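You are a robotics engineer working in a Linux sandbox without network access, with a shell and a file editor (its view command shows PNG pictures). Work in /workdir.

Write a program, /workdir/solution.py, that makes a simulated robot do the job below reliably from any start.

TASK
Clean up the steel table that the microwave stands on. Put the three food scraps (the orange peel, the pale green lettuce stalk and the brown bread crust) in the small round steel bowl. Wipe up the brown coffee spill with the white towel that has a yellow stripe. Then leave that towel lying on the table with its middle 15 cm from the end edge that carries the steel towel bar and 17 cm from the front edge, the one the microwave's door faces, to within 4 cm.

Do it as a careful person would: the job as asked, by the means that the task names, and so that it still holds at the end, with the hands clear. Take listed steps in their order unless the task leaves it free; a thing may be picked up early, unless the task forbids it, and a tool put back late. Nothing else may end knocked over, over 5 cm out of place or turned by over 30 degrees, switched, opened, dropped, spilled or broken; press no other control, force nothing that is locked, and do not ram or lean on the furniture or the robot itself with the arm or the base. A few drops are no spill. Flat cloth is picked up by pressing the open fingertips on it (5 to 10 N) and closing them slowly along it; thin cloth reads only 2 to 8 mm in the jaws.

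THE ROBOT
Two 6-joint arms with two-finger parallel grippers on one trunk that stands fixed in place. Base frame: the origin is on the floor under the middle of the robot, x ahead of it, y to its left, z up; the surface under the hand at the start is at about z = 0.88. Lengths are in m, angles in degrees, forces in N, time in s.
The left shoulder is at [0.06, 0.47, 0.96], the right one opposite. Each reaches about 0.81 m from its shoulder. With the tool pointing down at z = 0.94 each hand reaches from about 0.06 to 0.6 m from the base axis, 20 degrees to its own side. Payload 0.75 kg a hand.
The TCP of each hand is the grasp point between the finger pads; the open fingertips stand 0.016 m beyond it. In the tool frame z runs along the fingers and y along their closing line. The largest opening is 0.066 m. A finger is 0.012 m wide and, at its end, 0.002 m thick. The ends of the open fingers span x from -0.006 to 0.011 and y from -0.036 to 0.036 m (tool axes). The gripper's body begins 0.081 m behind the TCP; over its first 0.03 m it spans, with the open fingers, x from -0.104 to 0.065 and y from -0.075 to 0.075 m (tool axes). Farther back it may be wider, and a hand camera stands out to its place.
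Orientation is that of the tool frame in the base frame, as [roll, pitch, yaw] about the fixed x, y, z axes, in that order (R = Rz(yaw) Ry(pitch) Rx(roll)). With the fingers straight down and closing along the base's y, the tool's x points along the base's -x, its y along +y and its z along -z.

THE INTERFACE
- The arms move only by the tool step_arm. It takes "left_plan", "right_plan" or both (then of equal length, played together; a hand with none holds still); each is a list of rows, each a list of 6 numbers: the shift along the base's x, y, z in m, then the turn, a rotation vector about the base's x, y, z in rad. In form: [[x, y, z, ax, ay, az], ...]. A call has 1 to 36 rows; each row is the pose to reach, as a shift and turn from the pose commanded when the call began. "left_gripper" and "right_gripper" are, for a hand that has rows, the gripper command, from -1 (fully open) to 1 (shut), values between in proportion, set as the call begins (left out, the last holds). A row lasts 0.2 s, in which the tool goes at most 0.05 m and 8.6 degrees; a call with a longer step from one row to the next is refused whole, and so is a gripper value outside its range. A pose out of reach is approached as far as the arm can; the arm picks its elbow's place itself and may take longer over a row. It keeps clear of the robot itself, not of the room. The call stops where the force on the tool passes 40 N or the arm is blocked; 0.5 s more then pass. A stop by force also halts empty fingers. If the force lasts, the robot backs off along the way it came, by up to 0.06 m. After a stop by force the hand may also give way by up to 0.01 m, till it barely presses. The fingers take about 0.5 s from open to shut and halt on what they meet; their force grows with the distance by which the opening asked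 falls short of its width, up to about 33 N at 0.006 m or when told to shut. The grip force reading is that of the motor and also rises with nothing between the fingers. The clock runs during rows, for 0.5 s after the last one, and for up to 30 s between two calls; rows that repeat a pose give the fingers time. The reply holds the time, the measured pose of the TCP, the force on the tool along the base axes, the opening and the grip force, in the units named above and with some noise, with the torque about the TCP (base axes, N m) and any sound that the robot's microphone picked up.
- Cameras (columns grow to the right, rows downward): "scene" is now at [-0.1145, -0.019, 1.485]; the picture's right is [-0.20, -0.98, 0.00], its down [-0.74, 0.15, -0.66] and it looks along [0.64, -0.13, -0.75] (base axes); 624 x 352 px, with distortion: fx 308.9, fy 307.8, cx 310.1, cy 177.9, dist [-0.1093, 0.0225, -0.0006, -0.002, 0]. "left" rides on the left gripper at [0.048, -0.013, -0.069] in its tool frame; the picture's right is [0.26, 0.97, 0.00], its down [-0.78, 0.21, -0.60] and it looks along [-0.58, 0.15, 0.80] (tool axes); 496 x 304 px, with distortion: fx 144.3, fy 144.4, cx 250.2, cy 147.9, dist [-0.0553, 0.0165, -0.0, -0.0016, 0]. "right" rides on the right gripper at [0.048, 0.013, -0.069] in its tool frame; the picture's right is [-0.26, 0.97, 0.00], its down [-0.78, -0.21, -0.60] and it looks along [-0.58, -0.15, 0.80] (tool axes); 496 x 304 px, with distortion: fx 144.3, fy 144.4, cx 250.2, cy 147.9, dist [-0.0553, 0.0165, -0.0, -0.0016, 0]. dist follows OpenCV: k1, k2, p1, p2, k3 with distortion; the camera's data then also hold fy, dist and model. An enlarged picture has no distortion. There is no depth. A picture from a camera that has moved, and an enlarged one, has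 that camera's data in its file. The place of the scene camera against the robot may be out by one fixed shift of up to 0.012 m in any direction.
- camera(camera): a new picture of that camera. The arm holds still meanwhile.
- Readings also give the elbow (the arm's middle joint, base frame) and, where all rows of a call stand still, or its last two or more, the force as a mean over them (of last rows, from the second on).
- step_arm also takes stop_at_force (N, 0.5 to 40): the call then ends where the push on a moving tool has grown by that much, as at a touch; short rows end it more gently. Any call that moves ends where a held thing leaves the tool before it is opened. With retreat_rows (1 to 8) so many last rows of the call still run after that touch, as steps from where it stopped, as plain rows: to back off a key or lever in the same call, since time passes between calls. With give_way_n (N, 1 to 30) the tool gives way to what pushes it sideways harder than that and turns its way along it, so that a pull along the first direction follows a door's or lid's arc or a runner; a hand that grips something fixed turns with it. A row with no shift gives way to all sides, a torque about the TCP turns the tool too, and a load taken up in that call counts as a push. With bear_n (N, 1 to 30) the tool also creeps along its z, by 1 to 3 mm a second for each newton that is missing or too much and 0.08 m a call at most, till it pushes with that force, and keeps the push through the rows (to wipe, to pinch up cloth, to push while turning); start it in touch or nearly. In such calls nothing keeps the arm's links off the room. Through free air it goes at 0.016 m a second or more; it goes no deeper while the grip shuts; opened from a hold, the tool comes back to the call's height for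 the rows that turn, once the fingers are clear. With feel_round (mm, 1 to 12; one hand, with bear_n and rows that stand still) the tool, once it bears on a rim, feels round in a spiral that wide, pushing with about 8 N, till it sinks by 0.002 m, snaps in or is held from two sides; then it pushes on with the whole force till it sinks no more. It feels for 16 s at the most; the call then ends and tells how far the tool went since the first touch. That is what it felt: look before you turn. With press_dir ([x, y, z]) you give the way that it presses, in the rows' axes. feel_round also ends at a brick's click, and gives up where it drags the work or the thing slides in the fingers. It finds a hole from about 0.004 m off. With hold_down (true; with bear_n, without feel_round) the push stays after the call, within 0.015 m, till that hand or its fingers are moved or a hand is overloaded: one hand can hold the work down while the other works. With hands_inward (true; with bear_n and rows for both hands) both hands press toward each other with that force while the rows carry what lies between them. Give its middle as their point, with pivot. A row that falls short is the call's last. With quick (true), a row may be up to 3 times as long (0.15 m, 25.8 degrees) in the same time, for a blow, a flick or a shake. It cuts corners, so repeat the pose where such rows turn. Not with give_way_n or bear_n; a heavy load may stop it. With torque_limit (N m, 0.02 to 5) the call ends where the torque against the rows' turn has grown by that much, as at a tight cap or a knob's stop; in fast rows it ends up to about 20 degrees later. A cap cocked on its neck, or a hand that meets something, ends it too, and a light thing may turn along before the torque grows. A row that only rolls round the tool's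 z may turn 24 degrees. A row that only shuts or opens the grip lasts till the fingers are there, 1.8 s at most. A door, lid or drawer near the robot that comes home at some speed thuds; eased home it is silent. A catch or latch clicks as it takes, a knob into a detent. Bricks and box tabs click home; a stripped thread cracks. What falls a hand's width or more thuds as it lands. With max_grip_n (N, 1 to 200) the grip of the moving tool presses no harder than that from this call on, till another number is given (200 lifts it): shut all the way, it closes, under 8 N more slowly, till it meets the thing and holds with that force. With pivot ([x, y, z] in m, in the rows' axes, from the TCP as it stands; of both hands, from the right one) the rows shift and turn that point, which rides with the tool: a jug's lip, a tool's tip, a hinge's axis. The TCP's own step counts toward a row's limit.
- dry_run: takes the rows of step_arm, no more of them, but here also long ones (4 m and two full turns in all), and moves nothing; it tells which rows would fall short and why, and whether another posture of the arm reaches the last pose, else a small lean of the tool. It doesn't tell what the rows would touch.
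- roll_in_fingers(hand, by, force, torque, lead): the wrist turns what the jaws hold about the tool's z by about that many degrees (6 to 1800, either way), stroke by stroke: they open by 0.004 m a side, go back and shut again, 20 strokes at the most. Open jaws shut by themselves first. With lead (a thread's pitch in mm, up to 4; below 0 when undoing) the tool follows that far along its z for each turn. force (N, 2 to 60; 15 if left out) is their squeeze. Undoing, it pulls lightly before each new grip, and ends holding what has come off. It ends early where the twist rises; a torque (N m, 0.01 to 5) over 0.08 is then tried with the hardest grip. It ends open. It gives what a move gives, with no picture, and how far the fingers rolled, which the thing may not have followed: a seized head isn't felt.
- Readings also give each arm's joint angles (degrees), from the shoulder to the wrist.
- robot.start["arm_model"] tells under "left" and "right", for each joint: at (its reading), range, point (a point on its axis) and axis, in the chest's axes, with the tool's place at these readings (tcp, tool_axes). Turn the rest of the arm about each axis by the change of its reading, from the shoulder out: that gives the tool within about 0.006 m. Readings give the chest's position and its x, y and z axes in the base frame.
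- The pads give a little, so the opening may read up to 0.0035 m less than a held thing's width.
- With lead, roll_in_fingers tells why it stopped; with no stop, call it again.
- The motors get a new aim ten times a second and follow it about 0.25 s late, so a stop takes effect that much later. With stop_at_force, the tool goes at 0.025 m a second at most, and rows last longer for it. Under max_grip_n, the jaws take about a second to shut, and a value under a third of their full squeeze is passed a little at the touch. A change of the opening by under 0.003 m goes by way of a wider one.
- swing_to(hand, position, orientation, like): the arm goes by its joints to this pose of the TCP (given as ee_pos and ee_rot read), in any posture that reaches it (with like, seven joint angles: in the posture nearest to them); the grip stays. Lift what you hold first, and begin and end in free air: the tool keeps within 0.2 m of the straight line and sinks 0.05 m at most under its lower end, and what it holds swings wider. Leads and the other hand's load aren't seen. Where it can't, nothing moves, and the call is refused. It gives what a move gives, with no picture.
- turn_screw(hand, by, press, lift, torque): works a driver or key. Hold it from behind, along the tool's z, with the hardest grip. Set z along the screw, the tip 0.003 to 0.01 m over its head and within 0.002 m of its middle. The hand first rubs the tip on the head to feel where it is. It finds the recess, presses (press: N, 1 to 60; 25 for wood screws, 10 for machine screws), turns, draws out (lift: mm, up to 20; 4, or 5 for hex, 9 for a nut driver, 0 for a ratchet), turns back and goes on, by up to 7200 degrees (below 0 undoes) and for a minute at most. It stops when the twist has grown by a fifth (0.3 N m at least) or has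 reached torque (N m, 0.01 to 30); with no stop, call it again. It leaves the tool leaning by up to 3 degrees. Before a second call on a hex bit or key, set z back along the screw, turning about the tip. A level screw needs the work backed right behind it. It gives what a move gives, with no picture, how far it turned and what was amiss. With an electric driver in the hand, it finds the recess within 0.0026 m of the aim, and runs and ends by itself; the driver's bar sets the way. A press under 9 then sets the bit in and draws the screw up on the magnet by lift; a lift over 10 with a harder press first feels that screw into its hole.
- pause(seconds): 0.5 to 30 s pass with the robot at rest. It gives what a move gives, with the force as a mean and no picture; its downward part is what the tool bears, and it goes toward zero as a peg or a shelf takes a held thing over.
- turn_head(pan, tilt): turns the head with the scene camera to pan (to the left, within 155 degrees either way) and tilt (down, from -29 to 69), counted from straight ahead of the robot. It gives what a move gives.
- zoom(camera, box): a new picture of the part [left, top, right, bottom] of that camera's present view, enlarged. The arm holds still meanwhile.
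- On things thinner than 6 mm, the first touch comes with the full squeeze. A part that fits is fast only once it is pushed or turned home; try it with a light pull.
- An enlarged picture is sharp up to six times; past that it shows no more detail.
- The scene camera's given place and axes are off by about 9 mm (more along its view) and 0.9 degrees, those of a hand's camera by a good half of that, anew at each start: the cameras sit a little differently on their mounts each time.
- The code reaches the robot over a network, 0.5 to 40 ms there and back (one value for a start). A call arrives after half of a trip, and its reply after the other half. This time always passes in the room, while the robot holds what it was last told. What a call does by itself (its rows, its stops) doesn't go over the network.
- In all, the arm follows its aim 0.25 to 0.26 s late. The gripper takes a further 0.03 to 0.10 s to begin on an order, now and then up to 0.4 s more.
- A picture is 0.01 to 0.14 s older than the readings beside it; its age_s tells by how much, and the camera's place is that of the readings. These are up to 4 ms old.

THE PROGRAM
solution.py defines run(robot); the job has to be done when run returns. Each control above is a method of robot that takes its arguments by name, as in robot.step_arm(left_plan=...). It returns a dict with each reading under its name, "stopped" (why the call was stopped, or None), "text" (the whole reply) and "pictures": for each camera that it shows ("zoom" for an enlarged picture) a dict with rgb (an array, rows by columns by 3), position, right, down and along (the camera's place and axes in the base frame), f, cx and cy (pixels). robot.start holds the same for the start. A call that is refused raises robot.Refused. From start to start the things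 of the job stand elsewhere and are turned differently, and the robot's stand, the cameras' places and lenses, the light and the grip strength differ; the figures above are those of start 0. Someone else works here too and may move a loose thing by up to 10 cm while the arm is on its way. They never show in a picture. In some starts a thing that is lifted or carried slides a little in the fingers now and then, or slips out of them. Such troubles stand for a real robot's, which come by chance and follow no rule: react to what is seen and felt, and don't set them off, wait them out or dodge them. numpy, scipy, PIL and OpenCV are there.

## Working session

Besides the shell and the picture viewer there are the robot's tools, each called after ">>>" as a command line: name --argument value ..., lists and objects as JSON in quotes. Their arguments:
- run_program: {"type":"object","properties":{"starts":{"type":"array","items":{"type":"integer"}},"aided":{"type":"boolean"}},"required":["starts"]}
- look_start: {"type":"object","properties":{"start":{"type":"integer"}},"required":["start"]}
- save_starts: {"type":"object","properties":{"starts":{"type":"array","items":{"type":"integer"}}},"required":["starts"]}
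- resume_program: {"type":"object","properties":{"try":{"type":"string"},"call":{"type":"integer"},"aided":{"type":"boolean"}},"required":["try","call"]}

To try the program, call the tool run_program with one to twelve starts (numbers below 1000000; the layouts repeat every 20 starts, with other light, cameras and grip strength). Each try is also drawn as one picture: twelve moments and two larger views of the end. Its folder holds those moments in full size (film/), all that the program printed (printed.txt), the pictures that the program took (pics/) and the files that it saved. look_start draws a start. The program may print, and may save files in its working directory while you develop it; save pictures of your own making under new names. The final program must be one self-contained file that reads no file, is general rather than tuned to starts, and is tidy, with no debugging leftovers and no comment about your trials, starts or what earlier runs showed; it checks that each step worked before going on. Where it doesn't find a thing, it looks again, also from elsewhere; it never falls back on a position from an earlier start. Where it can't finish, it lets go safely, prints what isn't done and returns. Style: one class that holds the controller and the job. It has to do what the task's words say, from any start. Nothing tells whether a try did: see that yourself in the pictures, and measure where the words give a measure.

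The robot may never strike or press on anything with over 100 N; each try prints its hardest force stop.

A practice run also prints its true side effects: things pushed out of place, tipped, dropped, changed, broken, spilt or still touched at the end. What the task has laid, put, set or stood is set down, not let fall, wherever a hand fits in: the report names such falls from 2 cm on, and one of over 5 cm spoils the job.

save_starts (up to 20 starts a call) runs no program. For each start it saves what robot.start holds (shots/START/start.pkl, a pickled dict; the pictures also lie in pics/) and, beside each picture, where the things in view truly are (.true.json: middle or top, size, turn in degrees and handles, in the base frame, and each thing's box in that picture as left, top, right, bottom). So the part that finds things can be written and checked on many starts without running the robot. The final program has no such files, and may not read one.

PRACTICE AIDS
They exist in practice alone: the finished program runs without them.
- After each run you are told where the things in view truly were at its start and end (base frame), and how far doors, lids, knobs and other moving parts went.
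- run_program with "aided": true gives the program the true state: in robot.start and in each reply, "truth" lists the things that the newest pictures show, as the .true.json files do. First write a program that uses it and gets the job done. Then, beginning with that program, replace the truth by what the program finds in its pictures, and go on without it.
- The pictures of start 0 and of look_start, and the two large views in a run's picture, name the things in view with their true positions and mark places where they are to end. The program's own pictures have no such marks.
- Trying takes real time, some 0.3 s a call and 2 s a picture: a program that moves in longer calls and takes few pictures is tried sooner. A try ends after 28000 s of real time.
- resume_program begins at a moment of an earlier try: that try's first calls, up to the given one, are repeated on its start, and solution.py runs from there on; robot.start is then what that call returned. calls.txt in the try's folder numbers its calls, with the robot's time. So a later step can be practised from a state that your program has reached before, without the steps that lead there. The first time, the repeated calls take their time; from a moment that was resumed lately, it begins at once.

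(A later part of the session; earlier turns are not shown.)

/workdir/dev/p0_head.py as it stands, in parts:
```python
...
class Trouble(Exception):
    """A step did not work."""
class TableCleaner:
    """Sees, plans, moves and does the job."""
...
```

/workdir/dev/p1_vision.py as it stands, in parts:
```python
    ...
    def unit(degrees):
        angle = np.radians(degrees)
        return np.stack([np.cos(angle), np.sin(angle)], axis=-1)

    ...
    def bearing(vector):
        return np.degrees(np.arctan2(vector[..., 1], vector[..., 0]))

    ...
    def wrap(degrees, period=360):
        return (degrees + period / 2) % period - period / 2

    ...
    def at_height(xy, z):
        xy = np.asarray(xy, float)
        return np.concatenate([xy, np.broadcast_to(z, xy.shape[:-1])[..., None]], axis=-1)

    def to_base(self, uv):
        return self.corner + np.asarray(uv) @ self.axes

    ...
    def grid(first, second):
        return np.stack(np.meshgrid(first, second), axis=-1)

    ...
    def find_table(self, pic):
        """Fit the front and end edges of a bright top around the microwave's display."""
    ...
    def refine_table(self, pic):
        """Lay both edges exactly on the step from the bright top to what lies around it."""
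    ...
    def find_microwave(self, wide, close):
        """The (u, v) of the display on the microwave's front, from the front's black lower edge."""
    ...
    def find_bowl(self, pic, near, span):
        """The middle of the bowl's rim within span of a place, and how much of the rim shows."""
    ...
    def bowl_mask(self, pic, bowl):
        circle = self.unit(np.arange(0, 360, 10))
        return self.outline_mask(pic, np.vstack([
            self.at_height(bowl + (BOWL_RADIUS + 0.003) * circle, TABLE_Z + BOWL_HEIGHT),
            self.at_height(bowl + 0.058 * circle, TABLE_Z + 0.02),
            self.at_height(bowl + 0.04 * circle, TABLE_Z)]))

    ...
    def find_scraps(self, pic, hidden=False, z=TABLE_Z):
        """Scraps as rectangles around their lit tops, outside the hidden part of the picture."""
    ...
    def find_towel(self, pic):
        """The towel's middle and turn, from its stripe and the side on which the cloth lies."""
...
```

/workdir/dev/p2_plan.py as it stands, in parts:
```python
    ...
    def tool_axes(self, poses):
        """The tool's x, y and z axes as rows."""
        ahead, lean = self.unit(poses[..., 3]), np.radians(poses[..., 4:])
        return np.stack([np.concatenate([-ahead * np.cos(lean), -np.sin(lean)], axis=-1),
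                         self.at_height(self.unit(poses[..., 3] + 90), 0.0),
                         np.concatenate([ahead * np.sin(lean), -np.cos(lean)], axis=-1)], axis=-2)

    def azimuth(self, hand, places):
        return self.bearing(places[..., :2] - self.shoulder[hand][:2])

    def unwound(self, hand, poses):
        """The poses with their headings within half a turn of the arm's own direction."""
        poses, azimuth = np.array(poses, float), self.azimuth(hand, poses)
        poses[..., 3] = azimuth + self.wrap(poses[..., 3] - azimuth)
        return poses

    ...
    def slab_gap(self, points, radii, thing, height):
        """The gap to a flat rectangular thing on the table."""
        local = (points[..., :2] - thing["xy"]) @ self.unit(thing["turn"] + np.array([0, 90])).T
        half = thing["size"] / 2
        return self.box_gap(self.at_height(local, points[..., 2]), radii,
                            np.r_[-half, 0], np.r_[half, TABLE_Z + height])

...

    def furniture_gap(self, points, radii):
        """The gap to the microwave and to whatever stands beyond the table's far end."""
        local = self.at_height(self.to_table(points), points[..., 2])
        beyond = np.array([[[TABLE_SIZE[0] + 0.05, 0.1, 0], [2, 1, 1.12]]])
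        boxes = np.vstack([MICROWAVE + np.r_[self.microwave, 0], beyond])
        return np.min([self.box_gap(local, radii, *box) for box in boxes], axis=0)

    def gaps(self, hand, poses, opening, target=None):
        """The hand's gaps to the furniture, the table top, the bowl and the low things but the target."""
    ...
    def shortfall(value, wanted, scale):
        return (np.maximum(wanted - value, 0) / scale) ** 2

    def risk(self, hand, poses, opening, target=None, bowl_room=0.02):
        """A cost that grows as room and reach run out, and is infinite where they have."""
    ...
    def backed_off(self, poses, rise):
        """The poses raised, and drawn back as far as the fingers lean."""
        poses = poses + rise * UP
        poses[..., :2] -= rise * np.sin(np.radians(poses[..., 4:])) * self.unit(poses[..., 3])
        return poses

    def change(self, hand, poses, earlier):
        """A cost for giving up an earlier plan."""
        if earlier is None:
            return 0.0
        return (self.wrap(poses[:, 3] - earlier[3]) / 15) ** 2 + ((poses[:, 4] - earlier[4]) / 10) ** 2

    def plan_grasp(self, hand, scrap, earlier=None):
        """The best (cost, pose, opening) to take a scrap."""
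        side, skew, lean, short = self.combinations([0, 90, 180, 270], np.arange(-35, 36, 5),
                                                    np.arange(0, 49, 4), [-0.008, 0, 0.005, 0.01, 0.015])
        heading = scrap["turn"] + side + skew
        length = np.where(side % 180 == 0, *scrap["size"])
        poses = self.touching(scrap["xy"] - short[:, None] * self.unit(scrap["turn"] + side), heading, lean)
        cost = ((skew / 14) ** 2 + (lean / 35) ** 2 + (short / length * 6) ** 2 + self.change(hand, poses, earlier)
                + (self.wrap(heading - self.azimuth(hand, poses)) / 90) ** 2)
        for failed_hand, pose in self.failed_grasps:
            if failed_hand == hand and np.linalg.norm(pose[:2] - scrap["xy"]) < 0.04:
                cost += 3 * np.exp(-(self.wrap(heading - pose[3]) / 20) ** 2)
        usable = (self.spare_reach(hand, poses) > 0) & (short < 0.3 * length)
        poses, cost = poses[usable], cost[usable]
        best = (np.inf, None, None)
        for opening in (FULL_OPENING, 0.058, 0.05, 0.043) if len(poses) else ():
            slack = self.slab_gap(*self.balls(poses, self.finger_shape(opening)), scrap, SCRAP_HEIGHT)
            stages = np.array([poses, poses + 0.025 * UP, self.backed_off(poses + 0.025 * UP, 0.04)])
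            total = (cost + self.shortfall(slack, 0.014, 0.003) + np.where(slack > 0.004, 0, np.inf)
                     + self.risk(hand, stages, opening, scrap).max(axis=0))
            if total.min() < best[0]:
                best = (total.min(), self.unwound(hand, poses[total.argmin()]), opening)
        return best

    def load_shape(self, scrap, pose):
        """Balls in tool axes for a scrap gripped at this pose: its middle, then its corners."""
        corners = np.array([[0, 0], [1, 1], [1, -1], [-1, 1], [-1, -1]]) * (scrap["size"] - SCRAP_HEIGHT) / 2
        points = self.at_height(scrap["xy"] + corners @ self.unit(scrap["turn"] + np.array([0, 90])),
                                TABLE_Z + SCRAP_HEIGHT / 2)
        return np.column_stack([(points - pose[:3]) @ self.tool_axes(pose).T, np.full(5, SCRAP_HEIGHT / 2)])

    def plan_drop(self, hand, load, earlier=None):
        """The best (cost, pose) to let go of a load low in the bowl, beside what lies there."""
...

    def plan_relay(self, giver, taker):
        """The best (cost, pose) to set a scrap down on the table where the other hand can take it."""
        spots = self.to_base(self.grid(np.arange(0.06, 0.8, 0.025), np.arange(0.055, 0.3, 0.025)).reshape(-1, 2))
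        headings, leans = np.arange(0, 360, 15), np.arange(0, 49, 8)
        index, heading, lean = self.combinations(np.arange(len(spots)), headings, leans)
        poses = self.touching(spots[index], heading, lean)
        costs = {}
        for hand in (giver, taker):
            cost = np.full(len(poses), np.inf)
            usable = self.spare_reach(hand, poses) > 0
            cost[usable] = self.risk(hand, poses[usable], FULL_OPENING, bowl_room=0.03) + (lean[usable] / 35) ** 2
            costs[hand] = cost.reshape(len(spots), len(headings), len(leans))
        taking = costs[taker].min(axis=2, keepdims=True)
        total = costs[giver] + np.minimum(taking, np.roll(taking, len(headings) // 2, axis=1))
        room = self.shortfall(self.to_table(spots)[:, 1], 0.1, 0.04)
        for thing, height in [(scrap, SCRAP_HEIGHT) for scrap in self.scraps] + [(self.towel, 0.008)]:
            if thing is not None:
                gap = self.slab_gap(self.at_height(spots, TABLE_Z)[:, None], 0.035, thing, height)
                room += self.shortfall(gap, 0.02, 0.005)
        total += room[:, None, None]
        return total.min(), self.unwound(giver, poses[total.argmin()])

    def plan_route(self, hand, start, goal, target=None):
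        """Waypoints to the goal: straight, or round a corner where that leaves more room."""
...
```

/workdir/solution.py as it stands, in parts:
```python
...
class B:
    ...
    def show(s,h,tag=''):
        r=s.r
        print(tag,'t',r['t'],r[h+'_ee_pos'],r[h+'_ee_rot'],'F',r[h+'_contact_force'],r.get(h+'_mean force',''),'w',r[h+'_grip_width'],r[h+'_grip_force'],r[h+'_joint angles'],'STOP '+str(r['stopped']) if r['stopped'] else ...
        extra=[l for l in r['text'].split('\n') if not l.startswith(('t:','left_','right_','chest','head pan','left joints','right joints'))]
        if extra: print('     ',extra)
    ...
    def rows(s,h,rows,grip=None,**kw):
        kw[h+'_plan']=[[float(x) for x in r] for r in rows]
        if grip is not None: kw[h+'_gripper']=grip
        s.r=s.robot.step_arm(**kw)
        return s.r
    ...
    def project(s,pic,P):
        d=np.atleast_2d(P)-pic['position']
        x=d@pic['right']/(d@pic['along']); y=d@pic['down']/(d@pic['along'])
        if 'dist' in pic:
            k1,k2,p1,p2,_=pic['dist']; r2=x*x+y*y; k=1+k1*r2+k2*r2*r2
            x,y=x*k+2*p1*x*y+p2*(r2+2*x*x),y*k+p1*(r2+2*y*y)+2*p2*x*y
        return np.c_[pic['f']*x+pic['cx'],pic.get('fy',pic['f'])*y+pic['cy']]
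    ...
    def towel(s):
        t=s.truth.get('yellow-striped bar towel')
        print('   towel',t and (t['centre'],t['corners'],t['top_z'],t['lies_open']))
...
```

```bash
cd /workdir; python3 - <<'E'
s=open('dev/p2_plan.py').read()
s=s.replace('def plan_relay(self, giver, taker):','def plan_relay(self, giver, taker, target=None):')
s=s.replace("self.risk(hand, poses[usable], FULL_OPENING, bowl_room=0.03) + (lean[usable] / 35) ** 2","self.risk(hand, poses[usable], FULL_OPENING, target, 0.03) + (lean[usable] / 35) ** 2")
s=s.replace("            if thing is not None:\n                gap","            if thing is not None and thing is not target:\n                gap")
s=s.replace("def change(self, hand, poses, earlier)","def change(self, poses, earlier)").replace("self.change(hand, ","self.change(")
open('dev/p2_plan.py','w').write(s)
E
cat > dev/p3_motion.py <<'E'

    # ------------------------------------------------------------------ moving

    def reading(self, hand, name):
        return np.array(self.readings[f"{hand}_{name}"])

    def rotation(self, hand):
        return Rotation.from_euler("xyz", self.reading(hand, "ee_rot"), degrees=True)

    def pose(self, hand):
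        _, across, fingers = self.rotation(hand).as_matrix().T
        heading = self.bearing(across) - 90
        lean = np.degrees(np.arctan2(fingers[:2] @ self.unit(heading), -fingers[2]))
        return self.unwound(hand, np.r_[self.reading(hand, "ee_pos"), heading, lean])

    def play(self, hand, rows, **options):
        """Run rows in as many calls as it takes, and tell why they were stopped, if they were."""
        places, turns = rows[:, :3], Rotation.from_rotvec(rows[:, 3:])
        place, turn = np.zeros(3), Rotation.identity()
        self.parked[hand] = False
        for first in range(0, len(rows), 36):
            part = slice(first, first + 36)
            plan = np.column_stack([places[part] - place, (turns[part] * turn.inv()).as_rotvec()])
            self.readings = self.robot.step_arm(**{f"{hand}_plan": plan.tolist()}, **options)
            if self.readings["stopped"]:
                return self.readings["stopped"]
            place, turn = places[part][-1], turns[part][-1]
        return None

    @staticmethod
    def in_steps(corners, stride):
        """Points along a line of corners, at most a stride and 6 degrees apart."""
        points = []
        for start, end in zip(corners, corners[1:]):
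            count = max(np.linalg.norm((end - start)[:3]) / stride, np.linalg.norm((end - start)[3:]) / 6, 1)
            points.extend(np.linspace(start, end, int(np.ceil(count)) + 1)[1:])
        return np.array(points)

    def shift(self, hand, *shifts, stride=0.02, **options):
        """Move without turning, through shifts that all count from where the hand is now."""
        steps = self.in_steps(np.vstack([np.zeros(3), *shifts]), stride)
        return self.play(hand, np.column_stack([steps, np.zeros_like(steps)]), **options)

    def follow(self, hand, waypoints, stride=0.035, **options):
        here = self.pose(hand)
        poses = np.vstack([here, self.in_steps([here, *waypoints], stride)])
        turns = Rotation.from_matrix(self.tool_axes(poses).transpose(0, 2, 1)) * self.rotation(hand).inv()
        stopped = self.play(hand, np.column_stack([poses[:, :3] - here[:3], turns.as_rotvec()]), **options)
        if stopped:
            raise Trouble(f"the {hand} hand was stopped ({stopped})")

    def settle(self, hand, goal, tolerance=0.003):
        """Make up for what the soft joints fall short by; the height matters least."""
        for gain in (1.0, 1.0, 1.5, 1.5, 1.5):
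            error = goal[:3] - self.reading(hand, "ee_pos")
            if np.linalg.norm(error * [1, 1, 0.4]) < tolerance:
                return
            stopped = self.shift(hand, error * min(gain, 0.03 / np.linalg.norm(error)))
            if stopped:
                raise Trouble(f"the {hand} hand was stopped ({stopped})")
        if np.linalg.norm(goal[:3] - self.reading(hand, "ee_pos")) > 0.02:
            raise Trouble(f"the {hand} hand does not get to its place")

    def rest_pose(self, hand, azimuth):
        """Drawn in close to the shoulder and high, where the arm can swing freely."""
        return np.r_[self.shoulder[hand][:2] + PARK_RADIUS * self.unit(azimuth), PARK_Z, azimuth, 0]

    def swing(self, hand, start, end):
        return [self.rest_pose(hand, azimuth) for azimuth in np.linspace(start, end, int(abs(end - start) / 17) + 2)]

    def travel(self, hand, goal, target=None, tolerance=0.006):
        """Go to a pose over the table by a free way."""
        start, way = self.pose(hand), []
        if self.parked[hand]:
            way = self.swing(hand, self.azimuth(hand, start), self.azimuth(hand, goal))
            start = way[-1]
        self.follow(hand, way + self.plan_route(hand, start, goal, target), 0.035 if self.load[hand] is None else 0.025)
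        self.settle(hand, goal, tolerance)

    def park(self, hand):
        """Draw the arm in and swing it outward, out of the scene camera's view."""
        if self.parked[hand]:
            return
        here = self.pose(hand)
        way = self.swing(hand, self.azimuth(hand, here), 70 if hand == "left" else -70)
        if self.microwave is not None and here[2] < PARK_Z - 0.08:
            way = self.plan_route(hand, here, way[0]) + way[1:]
        self.follow(hand, way, 0.04)
        self.parked[hand] = True

    def set_opening(self, hand, opening, rows=2, **options):
        self.opening[hand] = opening = float(np.clip(opening, 0, FULL_OPENING))
        options[f"{hand}_gripper"] = 1 - 2 * opening / FULL_OPENING
        parked = self.parked[hand]
        stopped = self.play(hand, np.zeros((rows, 6)), **options)
        self.parked[hand] = parked
        return stopped

    def touch_down(self, hand, z, force=5.0):
        """Go down gently till something is touched, which should be at about z."""
        for _ in range(3):
            depth = max(self.reading(hand, "ee_pos")[2] - z, 0) + 0.012
            if self.shift(hand, [0, 0, -depth], stride=0.005, stop_at_force=force):
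                return
            if self.reading(hand, "ee_pos")[2] < z - 0.015:
                break
        raise Trouble("the table was not felt under the fingers")

    def lower(self, hand, z):
        """Go down gently to z, or less far if something is touched."""
        for _ in range(4):
            depth = self.reading(hand, "ee_pos")[2] - z
            if depth < 0.003 or self.shift(hand, [0, 0, -depth - 0.002], stride=0.005, stop_at_force=5.0):
                return

    def rise(self, hand, height):
        """Go straight up by about this much."""
        goal = self.reading(hand, "ee_pos")[2] + height
        for _ in range(3):
            short = goal - self.reading(hand, "ee_pos")[2]
            if short < 0.006:
                return
            stopped = self.shift(hand, [0, 0, short + 0.006], stride=0.015)
            if stopped:
                raise Trouble(f"the {hand} hand was stopped ({stopped})")
E
cat > dev/p4_look.py <<'E'

    # ------------------------------------------------------------------ looking

    def scene_picture(self, box=None):
        """A picture or an enlargement from the head, with the camera's place matched to the hands'."""
        if box is None:
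            pic = self.robot.camera(camera="scene")["pictures"]["scene"]
        else:
            pic = self.robot.zoom(camera="scene", box=box)["pictures"]["zoom"]
        return dict(pic, position=pic["position"] + np.r_[self.scene_shift, 0])

    def hand_picture(self, hand):
        return self.robot.camera(camera=hand)["pictures"][hand]

    def turn_head(self, pan, tilt):
        self.readings = self.robot.turn_head(pan=float(np.clip(pan, -150, 150)), tilt=float(np.clip(tilt, 0, 68)))
        self.view = self.scene_picture()

    def face_table(self):
        toward = self.at_height(self.to_base([0.35, 0.27]), TABLE_Z) - self.view["position"]
        self.turn_head(self.bearing(toward), np.degrees(np.arctan2(-toward[2], np.linalg.norm(toward[:2]))))

    def zoom(self, us, vs):
        """An enlargement that shows this part of the table."""
        corners = self.project(self.view, self.at_height(self.to_base(self.grid(us, vs).reshape(-1, 2)), TABLE_Z))
        size = np.array(self.view["rgb"].shape[1::-1])
        low = np.clip(corners.min(axis=0), 0, size - 40)
        high = np.clip(corners.max(axis=0), low + 30, size)
        return self.scene_picture([int(value) for value in (*low, *high)])

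    def locate_table(self):
        pan, tilt = self.readings["head pan, tilt"]
        for turn, dip in [(0, tilt)] + list(itertools.product((0, 35, -35, 80, -80), (38, 25))):
            self.turn_head(pan + turn, dip)
            if not self.find_table(self.view):
                continue
            self.face_table()
            if self.find_table(self.view):
                close = self.zoom((-0.08, 0.84), (-0.03, 0.45))
                self.refine_table(close)
                self.microwave = self.find_microwave(self.view, close)
                if self.microwave is not None:
                    return
        raise Trouble("the table with the microwave was not found")

    def realign(self, correction):
        """Shift all that the head has seen, so that it agrees with a hand's camera."""
        self.scene_shift = self.scene_shift + correction
        self.corner = self.corner + correction
        self.view = dict(self.view, position=self.view["position"] + np.r_[correction, 0])
        for thing in (self.bowl, self.towel, self.spill, *self.scraps):
            if thing is not None:
                thing["xy"] = thing["xy"] + correction
        self.aligned = True

    def loose_scraps(self, pic, hidden=False):
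        """Scraps that the picture shows outside the bowl, leaving out the towel's stripe."""
        if self.bowl is not None:
            hidden = hidden | self.bowl_mask(pic, self.bowl["xy"])
        scraps = self.find_scraps(pic, hidden)
        if self.towel is None:
            return scraps
        stripe = {"xy": self.towel["xy"] - STRIPE_TO_MIDDLE * self.towel["inward"], "turn": self.towel["turn"],
                  "size": np.array([TOWEL_SIZE[0], 0.016])}
        return [scrap for scrap in scraps
                if self.slab_gap(self.at_height([scrap["xy"]], TABLE_Z), 0, stripe, 0.01) > 0.008]

    def survey(self):
        """With the arms out of the way, find the bowl, the towel and the scraps."""
        for hand in HANDS:
            self.park(hand)
        whole = self.zoom((-0.08, 0.84), (-0.03, 0.45))
        halves = [self.zoom((-0.02, 0.44), (-0.02, 0.4)), self.zoom((0.34, 0.8), (-0.02, 0.36))]
        place, score = self.find_bowl(whole, self.to_base([0.42, 0.25]), 0.48)
        self.bowl = {"xy": place} if score > 0.4 else None
        self.towel = self.find_towel(halves[0]) or self.find_towel(whole)
        sightings = [scrap for pic in (*halves, whole) for scrap in self.loose_scraps(pic)]
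        self.scraps = []
        for scrap in sorted(sightings, key=lambda scrap: not scrap["whole"]):
            if all(np.linalg.norm(scrap["xy"] - other["xy"]) > 0.028 for other in self.scraps):
                self.scraps.append(scrap)

    def check_scrap(self, hand, scrap):
        """Look at a scrap from close by; if it is not where the head saw it, it has been moved."""
        allowed = 0.02 if self.aligned else 0.05
        seen = [other for other in self.loose_scraps(self.hand_picture(hand))
                if np.linalg.norm(other["xy"] - scrap["xy"]) < allowed]
        if not seen:
            self.aligned = False
            raise Trouble("a scrap is no longer where it was")
        nearest = min(seen, key=lambda other: np.linalg.norm(other["xy"] - scrap["xy"]))
        self.realign(nearest["xy"] - scrap["xy"])
        if nearest["whole"] and nearest["size"].prod() > 0.7 * scrap["size"].prod():
            square = scrap["size"][0] < 1.25 * scrap["size"][1]
            scrap["turn"] += self.wrap(nearest["turn"] - scrap["turn"], 90 if square else 180)

    def check_bowl(self, hand, span):
        """Find the bowl from close by, and tell how far it is from where it was thought to be."""
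        place, score = self.find_bowl(self.hand_picture(hand), self.bowl["xy"], span)
        if score < 0.2:
            raise Trouble("the bowl is no longer where it was")
        moved, self.bowl["xy"] = np.linalg.norm(place - self.bowl["xy"]), place
        return moved
E
cat > dev/p5_scraps.py <<'E'

    # ------------------------------------------------------------------ the scraps

    def choose_scrap(self):
        """The scrap that is safest to take next, the hand for it, and whether that hand can get it into the bowl."""
        options = []
        for scrap, (hand, other) in itertools.product(self.scraps, (HANDS, HANDS[::-1])):
            cost, pose, _ = self.plan_grasp(hand, scrap)
            if np.isinf(cost):
                continue
            load = self.load_shape(scrap, pose)
            if not self.aligned:
                cost += self.shortfall(self.gaps(hand, pose, FULL_OPENING)["furniture"], 0.1, 0.02)
            direct = self.plan_drop(hand, load)[0]
            options.append((cost + direct, scrap, hand, True))
            if direct > 12:
                detour = 10 + self.plan_drop(other, load)[0] + self.plan_relay(hand, other, scrap)[0]
                options.append((cost + detour, scrap, hand, False))
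        cost, *choice = min(options, key=lambda option: option[0], default=(np.inf,))
        if np.isinf(cost):
            raise Trouble("no hand can get a scrap to the bowl")
        return choice

    def holds(self, hand):
        return self.reading(hand, "grip_width") > 0.008

    def pick_up(self, hand, scrap):
        """Line up on a scrap by the hand's camera, feel for the table, grip lightly and lift."""
        _, pose, opening = self.plan_grasp(hand, scrap)
        for _ in range(3):
            earlier = pose
            self.travel(hand, self.backed_off(pose + 0.025 * UP, 0.04 if self.aligned else 0.06), scrap)
            self.check_scrap(hand, scrap)
            _, pose, opening = self.plan_grasp(hand, scrap, earlier)
            if pose is None:
                raise Trouble("the scrap is out of reach")
            if np.linalg.norm(pose[:2] - earlier[:2]) < 0.02 and np.abs(pose[3:] - earlier[3:]).max() < 15:
                break
        self.failed_grasps.append((hand, pose))
        if opening != self.opening[hand]:
            self.set_opening(hand, opening)
        self.follow(hand, [pose + 0.03 * UP], 0.012)
        self.settle(hand, pose + 0.03 * UP, 0.005)
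        before = scrap["xy"]
        self.check_scrap(hand, scrap)
        pose[:2] += scrap["xy"] - before
        self.settle(hand, np.r_[pose[:2], self.reading(hand, "ee_pos")[2]], 0.0025)
        self.touch_down(hand, pose[2])
        if self.pose(hand)[2] > pose[2] + 0.011:
            raise Trouble("the fingers touched something above the table")
        self.shift(hand, [0, 0, 0.002])
        self.set_opening(hand, 0, rows=7, max_grip_n=5)
        if not self.holds(hand):
            raise Trouble("the fingers closed on nothing")
        self.opening[hand] = float(self.reading(hand, "grip_width"))
        self.load[hand] = {"shape": self.load_shape(scrap, pose), "from": pose}
        self.scraps = [other for other in self.scraps if other is not scrap]
        self.rise(hand, 0.022)
        self.follow(hand, [self.backed_off(pose + 0.025 * UP, 0.04)], 0.015)
        self.check_hold(hand)
        self.failed_grasps.pop()

    def check_hold(self, hand):
        if not self.holds(hand):
            raise Trouble("the scrap slipped out of the fingers")

    def let_go(self, hand, room):
        self.set_opening(hand, self.reading(hand, "grip_width") + room, rows=3)
        self.load[hand] = None

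    def set_down(self, hand, pose):
        """Lay the scrap in the hand on the table."""
        self.travel(hand, self.backed_off(pose + 0.025 * UP, 0.04))
        self.follow(hand, [pose + 0.025 * UP], 0.015)
        self.settle(hand, pose + 0.025 * UP, 0.004)
        self.check_hold(hand)
        self.touch_down(hand, pose[2])
        self.let_go(hand, 0.02)
        self.rise(hand, 0.025)
        self.follow(hand, [self.backed_off(pose + 0.025 * UP, 0.04)], 0.02)

    def put_in_bowl(self, hand):
        """Find the bowl by the hand's camera, and lay the scrap in the hand on its bottom."""
        pose, span = None, 0.12
        for _ in range(4):
            cost, pose = self.plan_drop(hand, self.load[hand]["shape"], pose)
            if np.isinf(cost):
                raise Trouble("the bowl is out of reach")
            above = np.r_[pose[:2], CARRY_Z, pose[3:]]
            if span < 0.03:
                break
            self.travel(hand, self.backed_off(above, 0.02))
            self.check_hold(hand)
            span = 0.12 if self.check_bowl(hand, span) > 0.025 else 0.0
        self.follow(hand, [above], 0.015)
        self.settle(hand, above)
        self.check_hold(hand)
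        self.lower(hand, pose[2])
        self.check_hold(hand)
        if self.pose(hand)[2] > TABLE_Z + BOWL_HEIGHT + 0.012:
            raise Trouble("the scrap touched something above the bowl")
        self.let_go(hand, 0.012)
        self.delivered += 1
        self.rise(hand, CARRY_Z + 0.005 - self.pose(hand)[2])

    def clear_scraps(self):
        for _ in range(16):
            self.survey()
            if not self.scraps:
                return
            scrap, hand, direct = self.choose_scrap()
            try:
                self.set_opening(hand, FULL_OPENING)
                self.pick_up(hand, scrap)
                if direct:
                    self.put_in_bowl(hand)
                else:
                    self.set_down(hand, self.plan_relay(hand, HANDS[hand == "left"])[1])
            except Trouble as trouble:
                print(f"Trying again: {trouble}.")
                self.free_hand(hand)

    def free_hand(self, hand):
        """After a trouble: put back what the hand still holds, open it and lift it off the table."""
        if self.load[hand] is not None and self.holds(hand):
            self.rise(hand, CARRY_Z - self.pose(hand)[2] if self.pose(hand)[2] > TABLE_Z + 0.05 else 0.02)
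            self.set_down(hand, self.load[hand]["from"])
        self.load[hand] = None
        if self.opening[hand] < 0.03:
            self.set_opening(hand, 0.045)
        self.rise(hand, TABLE_Z + 0.045 - self.pose(hand)[2])
E
cat > dev/p7_job.py <<'E'

    # ------------------------------------------------------------------ the job

    def run(self):
        try:
            for hand in HANDS:
                self.park(hand)
            self.locate_table()
            self.clear_scraps()
        except Trouble as trouble:
            print("Not done:", trouble)


def run(robot):
    TableCleaner(robot).run()
E
cat > dev/debug_tail.py <<'E'


import time as _time, traceback as _tb
_log=open('log.txt','w'); np.set_printoptions(precision=4,suppress=True,linewidth=250)
def LOG(*a): print(*a,file=_log,flush=True)
class _Proxy:
    def __init__(s,r): s._r=r; s.start=r.start; s.Refused=r.Refused; s.n=0
    def __getattr__(s,name):
        f=getattr(s._r,name)
        def g(**kw):
            s.n+=1; r=f(**kw)
            if name=='step_arm':
                h='left' if 'left_plan' in kw else 'right'; p=np.array(kw[h+'_plan'])
                extra=[l for l in r['text'].split('\n') if not l.startswith(('t:','left_','right_','chest','head pan','left joints','right joints'))]
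                LOG(f"  #{s.n} t{r['t']:.1f} {h[0]} n{len(p)} d{(p[-1,:3]*1e3).round(0)}",{k:(round(v,2) if isinstance(v,float) else v) for k,v in kw.items() if 'plan' not in k} or '',r[h+'_ee_pos'],r[h+'_ee_rot'],'F',r[h+'_contact_force'],'w',r[h+'_grip_width'],r[h+'_grip_force'],'STOP '+str(r['stopped']) if r['stopped'] else '',' '.join(extra)[:160])
            else: LOG(f"  #{s.n} {name} {kw}")
            if name in('camera','zoom') and r.get('truth'):
                LOG('      truth',[(t['name'][:6],t['centre'],t.get('yaw')) for t in r['truth'] if 'micro' not in t['name']])
            return r
        return g
def _short(x):
    if isinstance(x,dict): return 'pic' if 'rgb' in x else {k:_short(v) for k,v in x.items() if k not in('shape','inward')}
    if isinstance(x,(list,tuple)): return [_short(v) for v in x]
    if isinstance(x,np.ndarray): return x.round(4).tolist() if x.size<8 else f'arr{x.shape}'
    if isinstance(x,(float,np.floating)): return round(float(x),4)
    if isinstance(x,np.bool_): return bool(x)
    return x
def _trace(name,after=None):
    f=getattr(TableCleaner,name,None)
    if f is None: return
    def g(self,*a,**k):
        try: r=f(self,*a,**k)
        except Trouble as e:
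            LOG(name,'TROUBLE',e); raise
        LOG(name,_short(a),'->',_short(r),_short(after(self)) if after else ''); return r
    setattr(TableCleaner,name,g)
_trace('locate_table',lambda s:(s.corner,s.axes[1],s.microwave)); _trace('survey',lambda s:(s.bowl,s.towel,s.scraps))
_trace('check_scrap',lambda s:s.scene_shift)
for _n in 'find_bowl choose_scrap pick_up put_in_bowl set_down free_hand travel pinch_towel find_stain find_towel release_towel plan_towel search'.split(): _trace(_n)
def run(robot):
    t=_time.time(); p=_Proxy(robot); c=TableCleaner(p)
    try: c.run()
    except Exception: print(_tb.format_exc()[-900:])
    print('real',round(_time.time()-t),'sim',c.readings['t'],'calls',p.n)
E
cat > dev/build.sh <<'E'
#!/bin/bash
cd /workdir; cat dev/p[0-9]_*.py > solution.py
if [ "$1" != final ]; then cat dev/debug_tail.py >> solution.py; [ -n "$1" ] && cat $1 >> solution.py; fi
python3 -m py_compile solution.py && wc -l solution.py
E
chmod +x dev/build.sh; dev/build.sh
```

```text
980 solution.py
```

>>> run_program --starts '[2,0]' --aided true

```text
start 2: the program ran to its end; ended at 708 s after 378 calls; force stops 0; side effects: none; picture: runs/011_start2/film.png
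truly, at the start (base frame, m): orange peel middle [0.319, -0.229, 0.887], turned 33.0 degrees; soup bowl middle [0.287, 0.044, 0.906], turned 95.0 degrees; lettuce stalk middle [0.451, -0.113, 0.888], turned 46.0 degrees; bread crust middle [0.454, -0.224, 0.889], turned -178.0 degrees; yellow-striped bar towel middle [0.348, -0.397, 0.884], its own corners [[0.26, -0.323, 0.881], [0.259, -0.33, 0.883], [0.265, -0.33, 0.884], [0.27, -0.326, 0.885]], 26% lying open; oil bottle lid middle [0.43, 0.53, 1.083], turned -90.0 degrees; hot sauce bottle lid middle [0.5, 0.43, 1.083], turned -90.0 degrees; oil bottle middle [0.43, 0.53, 0.984], turned -90.0 degrees; hot sauce bottle middle [0.5, 0.43, 0.984], turned -90.0 degrees; dip cup middle [0.37, 0.7, 0.898], turned -90.0 degrees; microwave time dial middle [0.563, -0.139, 1.037], turned to 0.0 degrees (shut 0.0, open 330.0); microwave start button middle [0.572, -0.161, 0.929], slid to -0.0 (shut 0.0, open 0.002); dip cup middle [0.37, 0.8, 0.898], turned -90.0 degrees; microwave stop button middle [0.572, -0.117, 0.929], slid to -0.0 (shut 0.0, open 0.002)
truly, at the end (base frame, m): orange peel middle [0.323, -0.229, 0.887], turned 42.0 degrees; soup bowl middle [0.287, 0.044, 0.906], turned 95.0 degrees; lettuce stalk middle [0.451, -0.113, 0.888], turned 46.0 degrees; bread crust middle [0.454, -0.224, 0.889], turned -178.0 degrees; yellow-striped bar towel middle [0.348, -0.397, 0.884], its own corners [[0.26, -0.323, 0.881], [0.259, -0.33, 0.883], [0.265, -0.33, 0.884], [0.27, -0.326, 0.885]], 26% lying open; microwave table top [0.618, -0.09, 0.88], turned -90.0 degrees; microwave start button middle [0.572, -0.161, 0.929], slid to -0.0 (shut 0.0, open 0.002); microwave time dial middle [0.563, -0.139,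 1.037], turned to 0.0 degrees (shut 0.0, open 330.0); microwave stop button middle [0.572, -0.117, 0.929], slid to -0.0 (shut 0.0, open 0.002); oil bottle lid middle [0.43, 0.53, 1.083], turned -90.0 degrees; dip cup middle [0.37, 0.7, 0.898], turned -90.0 degrees; dip cup middle [0.37, 0.8, 0.898], turned -90.0 degrees; oil bottle middle [0.43, 0.53, 0.984], turned -90.0 degrees; dip cup middle [0.37, 0.9, 0.898], turned -90.0 degrees; microwave door middle [0.588, 0.106, 1.031], turned to 0.0 degrees (shut 0.0, open 100.0)
truly, parts that move: microwave time dial turns from 0 (shut) to 330 (open) degrees: 0 at the start, 0 to 0 on the way, 0 at the end; microwave start button slides from 0 (shut) to 2 (open) mm: -0 at the start, -0 to -0 on the way, -0 at the end; microwave stop button slides from 0 (shut) to 2 (open) mm: -0 at the start, -0 to -0 on the way, -0 at the end; microwave door turns from 0 (shut) to 100 (open) degrees: 0 at the start, 0 to 0 on the way, 0 at the end; microwave turntable turns from 0 (shut) to 90 (open) degrees: 0 at the start, 0 to 0 on the way, 0 at the end
Trying again: the scrap touched something above the bowl.
Trying again: the fingers touched something above the table.
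Trying again: the fingers touched something above the table.
Trying again: the scrap touched something above the bowl.
Trying again: the scrap touched something above the bowl.
Trying again: the scrap touched something above the bowl.
Trying again: the scrap touched something above the bowl.
Trying again: the scrap touched something above the bowl.
Trying again: the scrap touched something above the bowl.
Trying again: the scrap touched something above the bowl.
Trying again: the scrap touched something above the bowl.
Trying again: the scrap touched something above the bowl.
Trying again: the scrap touched something above the bowl.
Trying again: the scrap touched something above the bowl.
Trying again: the scrap touched something above the bowl.
Trying again: the scrap touched something above the bowl.
real 964 sim 708.1 calls 378

start 0: the program ran to its end; ended at 402 s after 239 calls; force stops 0; side effects: soup bowl was pushed out of place; picture: runs/011_start0/film.png
truly, at the start (base frame, m): orange peel middle [0.47, -0.028, 0.887], turned 31.0 degrees; soup bowl middle [0.718, 0.151, 0.906], turned 8.0 degrees; lettuce stalk middle [0.639, -0.181, 0.888], turned -2.0 degrees; bread crust middle [0.602, -0.088, 0.889], turned -134.0 degrees; yellow-striped bar towel middle [0.425, -0.208, 0.884], its own corners [[0.415, -0.094, 0.881], [0.409, -0.098, 0.883], [0.414, -0.102, 0.884], [0.42, -0.104, 0.885]], 26% lying open; microwave time dial middle [0.76, -0.177, 1.037], turned to 0.0 degrees (shut 0.0, open 330.0); microwave start button middle [0.75, -0.199, 0.929], slid to -0.0 (shut 0.0, open 0.002)
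truly, at the end (base frame, m): orange peel middle [0.476, -0.011, 0.898], turned 37.0 degrees; soup bowl middle [0.489, 0.001, 0.906], turned -19.0 degrees; lettuce stalk middle [0.639, -0.181, 0.888], turned -2.0 degrees; bread crust middle [0.604, -0.088, 0.889], turned -133.0 degrees; yellow-striped bar towel middle [0.425, -0.208, 0.884], its own corners [[0.415, -0.094, 0.881], [0.409, -0.098, 0.883], [0.414, -0.102, 0.884], [0.42, -0.104, 0.885]], 26% lying open; microwave table top [0.833, -0.182, 0.88], turned -135.0 degrees; microwave start button middle [0.75, -0.199, 0.929], slid to -0.0 (shut 0.0, open 0.002); microwave stop button middle [0.782, -0.168, 0.929], slid to -0.0 (shut 0.0, open 0.002); microwave time dial middle [0.76, -0.177, 1.037], turned to 0.0 degrees (shut 0.0, open 330.0); microwave door middle [0.951, -0.022, 1.031], turned to 0.0 degrees (shut 0.0, open 100.0); microwave turntable middle [1.072, -0.156, 0.928], turned to 0.0 degrees (shut 0.0, open 90.0)
truly, parts that move: microwave time dial turns from 0 (shut) to 330 (open) degrees: 0 at the start, 0 to 0 on the way, 0 at the end; microwave start button slides from 0 (shut) to 2 (open) mm: -0 at the start, -0 to -0 on the way, -0 at the end; microwave stop button slides from 0 (shut) to 2 (open) mm: -0 at the start, -0 to -0 on the way, -0 at the end; microwave door turns from 0 (shut) to 100 (open) degrees: 0 at the start, 0 to 0 on the way, 0 at the end; microwave turntable turns from 0 (shut) to 90 (open) degrees: 0 at the start, 0 to 0 on the way, 0 at the end
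Trying again: the scrap touched something above the bowl.
Trying again: the fingers touched something above the table.
Trying again: the fingers touched something above the table.
Trying again: the fingers touched something above the table.
Trying again: the fingers touched something above the table.
Trying again: the fingers touched something above the table.
Trying again: the fingers touched something above the table.
Trying again: the scrap touched something above the bowl.
Trying again: the fingers touched something above the table.
Trying again: the fingers touched something above the table.
Trying again: the fingers touched something above the table.
Trying again: the fingers touched something above the table.
Trying again: the fingers touched something above the table.
Trying again: the fingers touched something above the table.
Trying again: the fingers touched something above the table.
Trying again: the fingers touched something above the table.
real 529 sim 401.5 calls 239
```

```bash
cd /workdir; grep -v truth runs/011_start2/log.txt | cut -c1-260 | sed -n 1,62p
```

```text
  #1 t3.9 l n17 d[-155.  234.   12.]  [0.1444, 0.7024, 1.1702] [180.0, 0.3, -110.3] F [-1.7, -9.8, -9.3] w 0.066 0.0  
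  #2 t10.1 r n28 d[-129. -389.  -13.]  [0.1459, -0.7054, 1.1703] [179.8, -0.1, 110.2] F [-1.7, 6.9, -9.5] w 0.066 0.2  
  #3 turn_head {'pan': 4.2, 'tilt': 55.5}
  #4 camera {'camera': 'scene'}
  #5 turn_head {'pan': -12.504547693932915, 'tilt': 43.19443713974367}
  #6 camera {'camera': 'scene'}
  #7 zoom {'camera': 'scene', 'box': [109, 133, 483, 310]}
locate_table [] -> None [[0.2346, -0.4843], [1.0, 0.0087], [0.3517, 0.335]]
  #8 zoom {'camera': 'scene', 'box': [108, 134, 484, 315]}
  #9 zoom {'camera': 'scene', 'box': [267, 144, 463, 278]}
  #10 zoom {'camera': 'scene', 'box': [127, 165, 331, 307]}
find_bowl ['pic', [0.4809, -0.0622], 0.48] -> [[0.2849, 0.0458], 0.7107] 
find_towel ['pic'] -> {'xy': [0.3474, -0.3797], 'turn': 178.6717, 'size': [0.18, 0.152], 'flat': True} 
survey [] -> None [{'xy': [0.2849, 0.0458]}, {'xy': [0.3474, -0.3797], 'turn': 178.6717, 'size': [0.18, 0.152], 'flat': True}, [{'xy': [0.4502, -0.2125], 'turn': 2.6948, 'size': [0.0403, 0.0389], 'whole': True, 'green': False}, {'xy': [0.445, -0.1042], 'turn':
choose_scrap [] -> [{'xy': [0.3168, -0.217], 'turn': 33.4348, 'size': [0.049, 0.0346], 'whole': True, 'green': False}, 'right', True] 
  #11 t16.2 r n2 d[0. 0. 0.] {'right_gripper': -1.0} [0.1445, -0.7062, 1.171] [179.8, 0.1, 110.0] F [0.0, 4.4, -4.6] w 0.066 0.0  
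  #12 t23.4 r n31 d[ 172.  489. -190.]  [0.3152, -0.217, 0.9837] [-180.0, -0.1, -146.2] F [0.7, 1.3, 4.9] w 0.066 0.1  
travel ['right', [0.3168, -0.217, 0.981, 33.4348, 0.0], {'xy': [0.3168, -0.217], 'turn': 33.4348, 'size': [0.049, 0.0346], 'whole': True, 'green': False}] -> None 
  #13 camera {'camera': 'right'}
check_scrap ['right', {'xy': [0.3219, -0.2292], 'turn': 32.2468, 'size': [0.049, 0.0346], 'whole': True, 'green': False}] -> None [0.0051, -0.0122]
  #14 t25.8 r n6 d[  7. -12. -58.]  [0.3225, -0.2288, 0.9251] [179.8, 0.4, -147.8] F [1.0, 1.8, 6.4] w 0.066 0.0  
  #15 camera {'camera': 'right'}
check_scrap ['right', {'xy': [0.3217, -0.2298], 'turn': 31.7652, 'size': [0.049, 0.0346], 'whole': True, 'green': False}] -> None [0.0049, -0.0128]
  #16 t28.1 r n9 d[  0.   0. -41.] {'stop_at_force': 5.0} [0.3225, -0.2289, 0.8967] [179.9, 0.4, -148.0] F [-1.3, -1.8, -0.4] w 0.066 0.0 STOP stopped in row 9 (right hand): the force on the tool changed by as much as was asked; the commanded pose now lies on 
  #17 t28.8 r n1 d[0. 0. 2.]  [0.3206, -0.2308, 0.8965] [179.9, -0.3, -147.9] F [-5.7, -4.4, -3.1] w 0.066 0.1  
  #18 t32.9 r n7 d[0. 0. 0.] {'max_grip_n': 5, 'right_gripper': 1.0} [0.3205, -0.231, 0.8975] [179.9, -0.5, -148.0] F [-2.9, -2.3, 0.2] w 0.0332 5.5  
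  #19 t33.8 r n2 d[ 0.  0. 28.]  [0.3197, -0.232, 0.9172] [-179.9, -1.7, -148.0] F [0.5, 1.2, -8.3] w 0.0332 5.8  
  #20 t35.1 r n4 d[ 2.  2. 44.]  [0.324, -0.2285, 0.9608] [180.0, -0.1, -147.9] F [1.6, -0.6, -8.0] w 0.0332 5.8  
pick_up ['right', {'xy': [0.3217, -0.2298], 'turn': 31.7652, 'size': [0.049, 0.0346], 'whole': True, 'green': False}] -> None 
  #21 t38.6 r n13 d[-36. 257.  31.]  [0.2896, 0.0275, 0.9978] [179.8, 11.4, -114.9] F [-8.4, -20.1, -6.0] w 0.0332 5.9  
travel ['right', [0.2878, 0.0286, 0.992, 65.4524, 10.0]] -> None 
  #22 camera {'camera': 'right'}
find_bowl ['pic', [0.2898, 0.0331], 0.12] -> [[0.2918, 0.0511], 0.3266] 
  #23 t40.2 r n4 d[  2.  22. -26.]  [0.2919, 0.0503, 0.9734] [179.9, 10.0, -113.9] F [-9.7, -24.0, -6.4] w 0.0332 5.4  
  #24 t41.4 r n14 d[  0.   0. -69.] {'stop_at_force': 5.0} [0.2918, 0.0509, 0.976] [179.8, 10.0, -113.9] F [-9.6, -21.2, -7.4] w 0.0332 5.6 STOP stopped in row 3 (right hand): the force on the tool changed by as much as was asked; the commanded pose now lies o
put_in_bowl TROUBLE the scrap touched something above the bowl
  #25 t44.6 r n13 d[  30. -281.  -15.]  [0.3201, -0.2262, 0.9599] [-179.4, -0.9, -147.3] F [10.0, 10.1, 1.8] w 0.0332 5.4  
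travel ['right', [0.3217, -0.2298, 0.961, 32.2468, 0.0]] -> None 
  #26 t45.9 r n4 d[  2.  -4. -39.]  [0.3214, -0.2307, 0.9317] [179.6, 1.4, -147.7] F [0.9, 1.5, 6.3] w 0.0332 5.7  
  #27 t46.6 r n1 d[  0.   1. -11.]  [0.3219, -0.2306, 0.9215] [179.6, 1.3, -147.8] F [0.1, 1.9, 5.5] w 0.0332 5.6  
  #28 t48.5 r n8 d[  0.   0. -37.] {'stop_at_force': 5.0} [0.3213, -0.232, 0.8969] [179.7, 1.1, -147.8] F [-3.0, -3.5, -4.2] w 0.0332 5.4 STOP stopped in row 7 (right hand): the force on the tool changed by as much as was asked; the commanded pose now lies on 
  #29 t50.7 r n3 d[0. 0. 0.] {'right_gripper': -0.61} [0.3212, -0.2321, 0.8969] [179.7, 1.1, -147.8] F [-0.1, 1.5, -0.8] w 0.053 0.1  
  #30 t51.8 r n3 d[ 0.  0. 31.]  [0.3196, -0.2338, 0.9205] [179.9, -0.2, -147.8] F [-0.2, 1.2, -8.9] w 0.053 0.1  
  #31 t53.1 r n4 d[ 2.  4. 41.]  [0.324, -0.2288, 0.9611] [179.9, -0.1, -147.8] F [1.2, 0.2, -8.4] w 0.053 0.0  
set_down ['right', [0.3217, -0.2298, 0.896, 32.2468, 0.0]] -> None 
free_hand ['right'] -> None 
  #32 t59.3 r n28 d[-178. -476.  209.]  [0.1475, -0.7036, 1.1799] [179.8, 0.9, 110.1] F [2.2, -3.9, 4.2] w 0.053 0.0  
  #33 zoom {'camera': 'scene', 'box': [108, 134, 484, 315]}
  #34 zoom {'camera': 'scene', 'box': [267, 144, 463, 278]}
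  #35 zoom {'camera': 'scene', 'box': [127, 165, 331, 307]}
find_bowl ['pic', [0.4858, -0.0749], 0.48] -> [[0.2898, 0.0331], 0.7135] 
find_towel ['pic'] -> {'xy': [0.3523, -0.3926], 'turn': 178.6827, 'size': [0.18, 0.152], 'flat': True} 
survey [] -> None [{'xy': [0.2898, 0.0331]}, {'xy': [0.3523, -0.3926], 'turn': 178.6827, 'size': [0.18, 0.152], 'flat': True}, [{'xy': [0.4553, -0.2253], 'turn': 3.1995, 'size': [0.0402, 0.039], 'whole': True, 'green': False}, {'xy': [0.45, -0.1171], 'turn': 4
choose_scrap [] -> [{'xy': [0.45, -0.1171], 'turn': 46.3055, 'size': [0.0595, 0.0254], 'whole': True, 'green': True}, 'right', True] 
  #36 t63.1 r n2 d[0. 0. 0.] {'right_gripper': -1.0} [0.1466, -0.7039, 1.18] [179.7, 0.9, 109.8] F [0.2, 0.4, 0.3] w 0.066 0.1  
  #37 t70.6 r n33 d[ 289.  572. -216.]  [0.4307, -0.1332, 0.9626] [-179.9, 24.0, -133.4] F [-10.9, -8.6, -1.2] w 0.066 0.1  
travel ['right', [0.4357, -0.1321, 0.9641, 46.3055, 24.0], {'xy': [0.45, -0.1171], 'turn': 46.3055, 'size': [0.0595, 0.0254], 'whole': True, 'green': True}] -> None 
  #38 camera {'camera': 'right'}
check_scrap ['right', {'xy': [0.4563, -0.1102], 'turn': 43.242, 'size': [0.0595, 0.0254], 'whole': True, 'green': True}] -> None [0.0112, -0.0059]
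  #39 t72.6 r n5 d[ 22.  20. -34.]  [0.4549, -0.1153, 0.9283] [179.7, 23.9, -137.0] F [-10.8, -10.6, 0.1] w 0.066 0.1  
  #40 camera {'camera': 'right'}
check_scrap ['right', {'xy': [0.4563, -0.1106], 'turn': 43.5495, 'size': [0.0595, 0.0254], 'whole': True, 'green': True}] -> None [0.0112, -0.0063]
```

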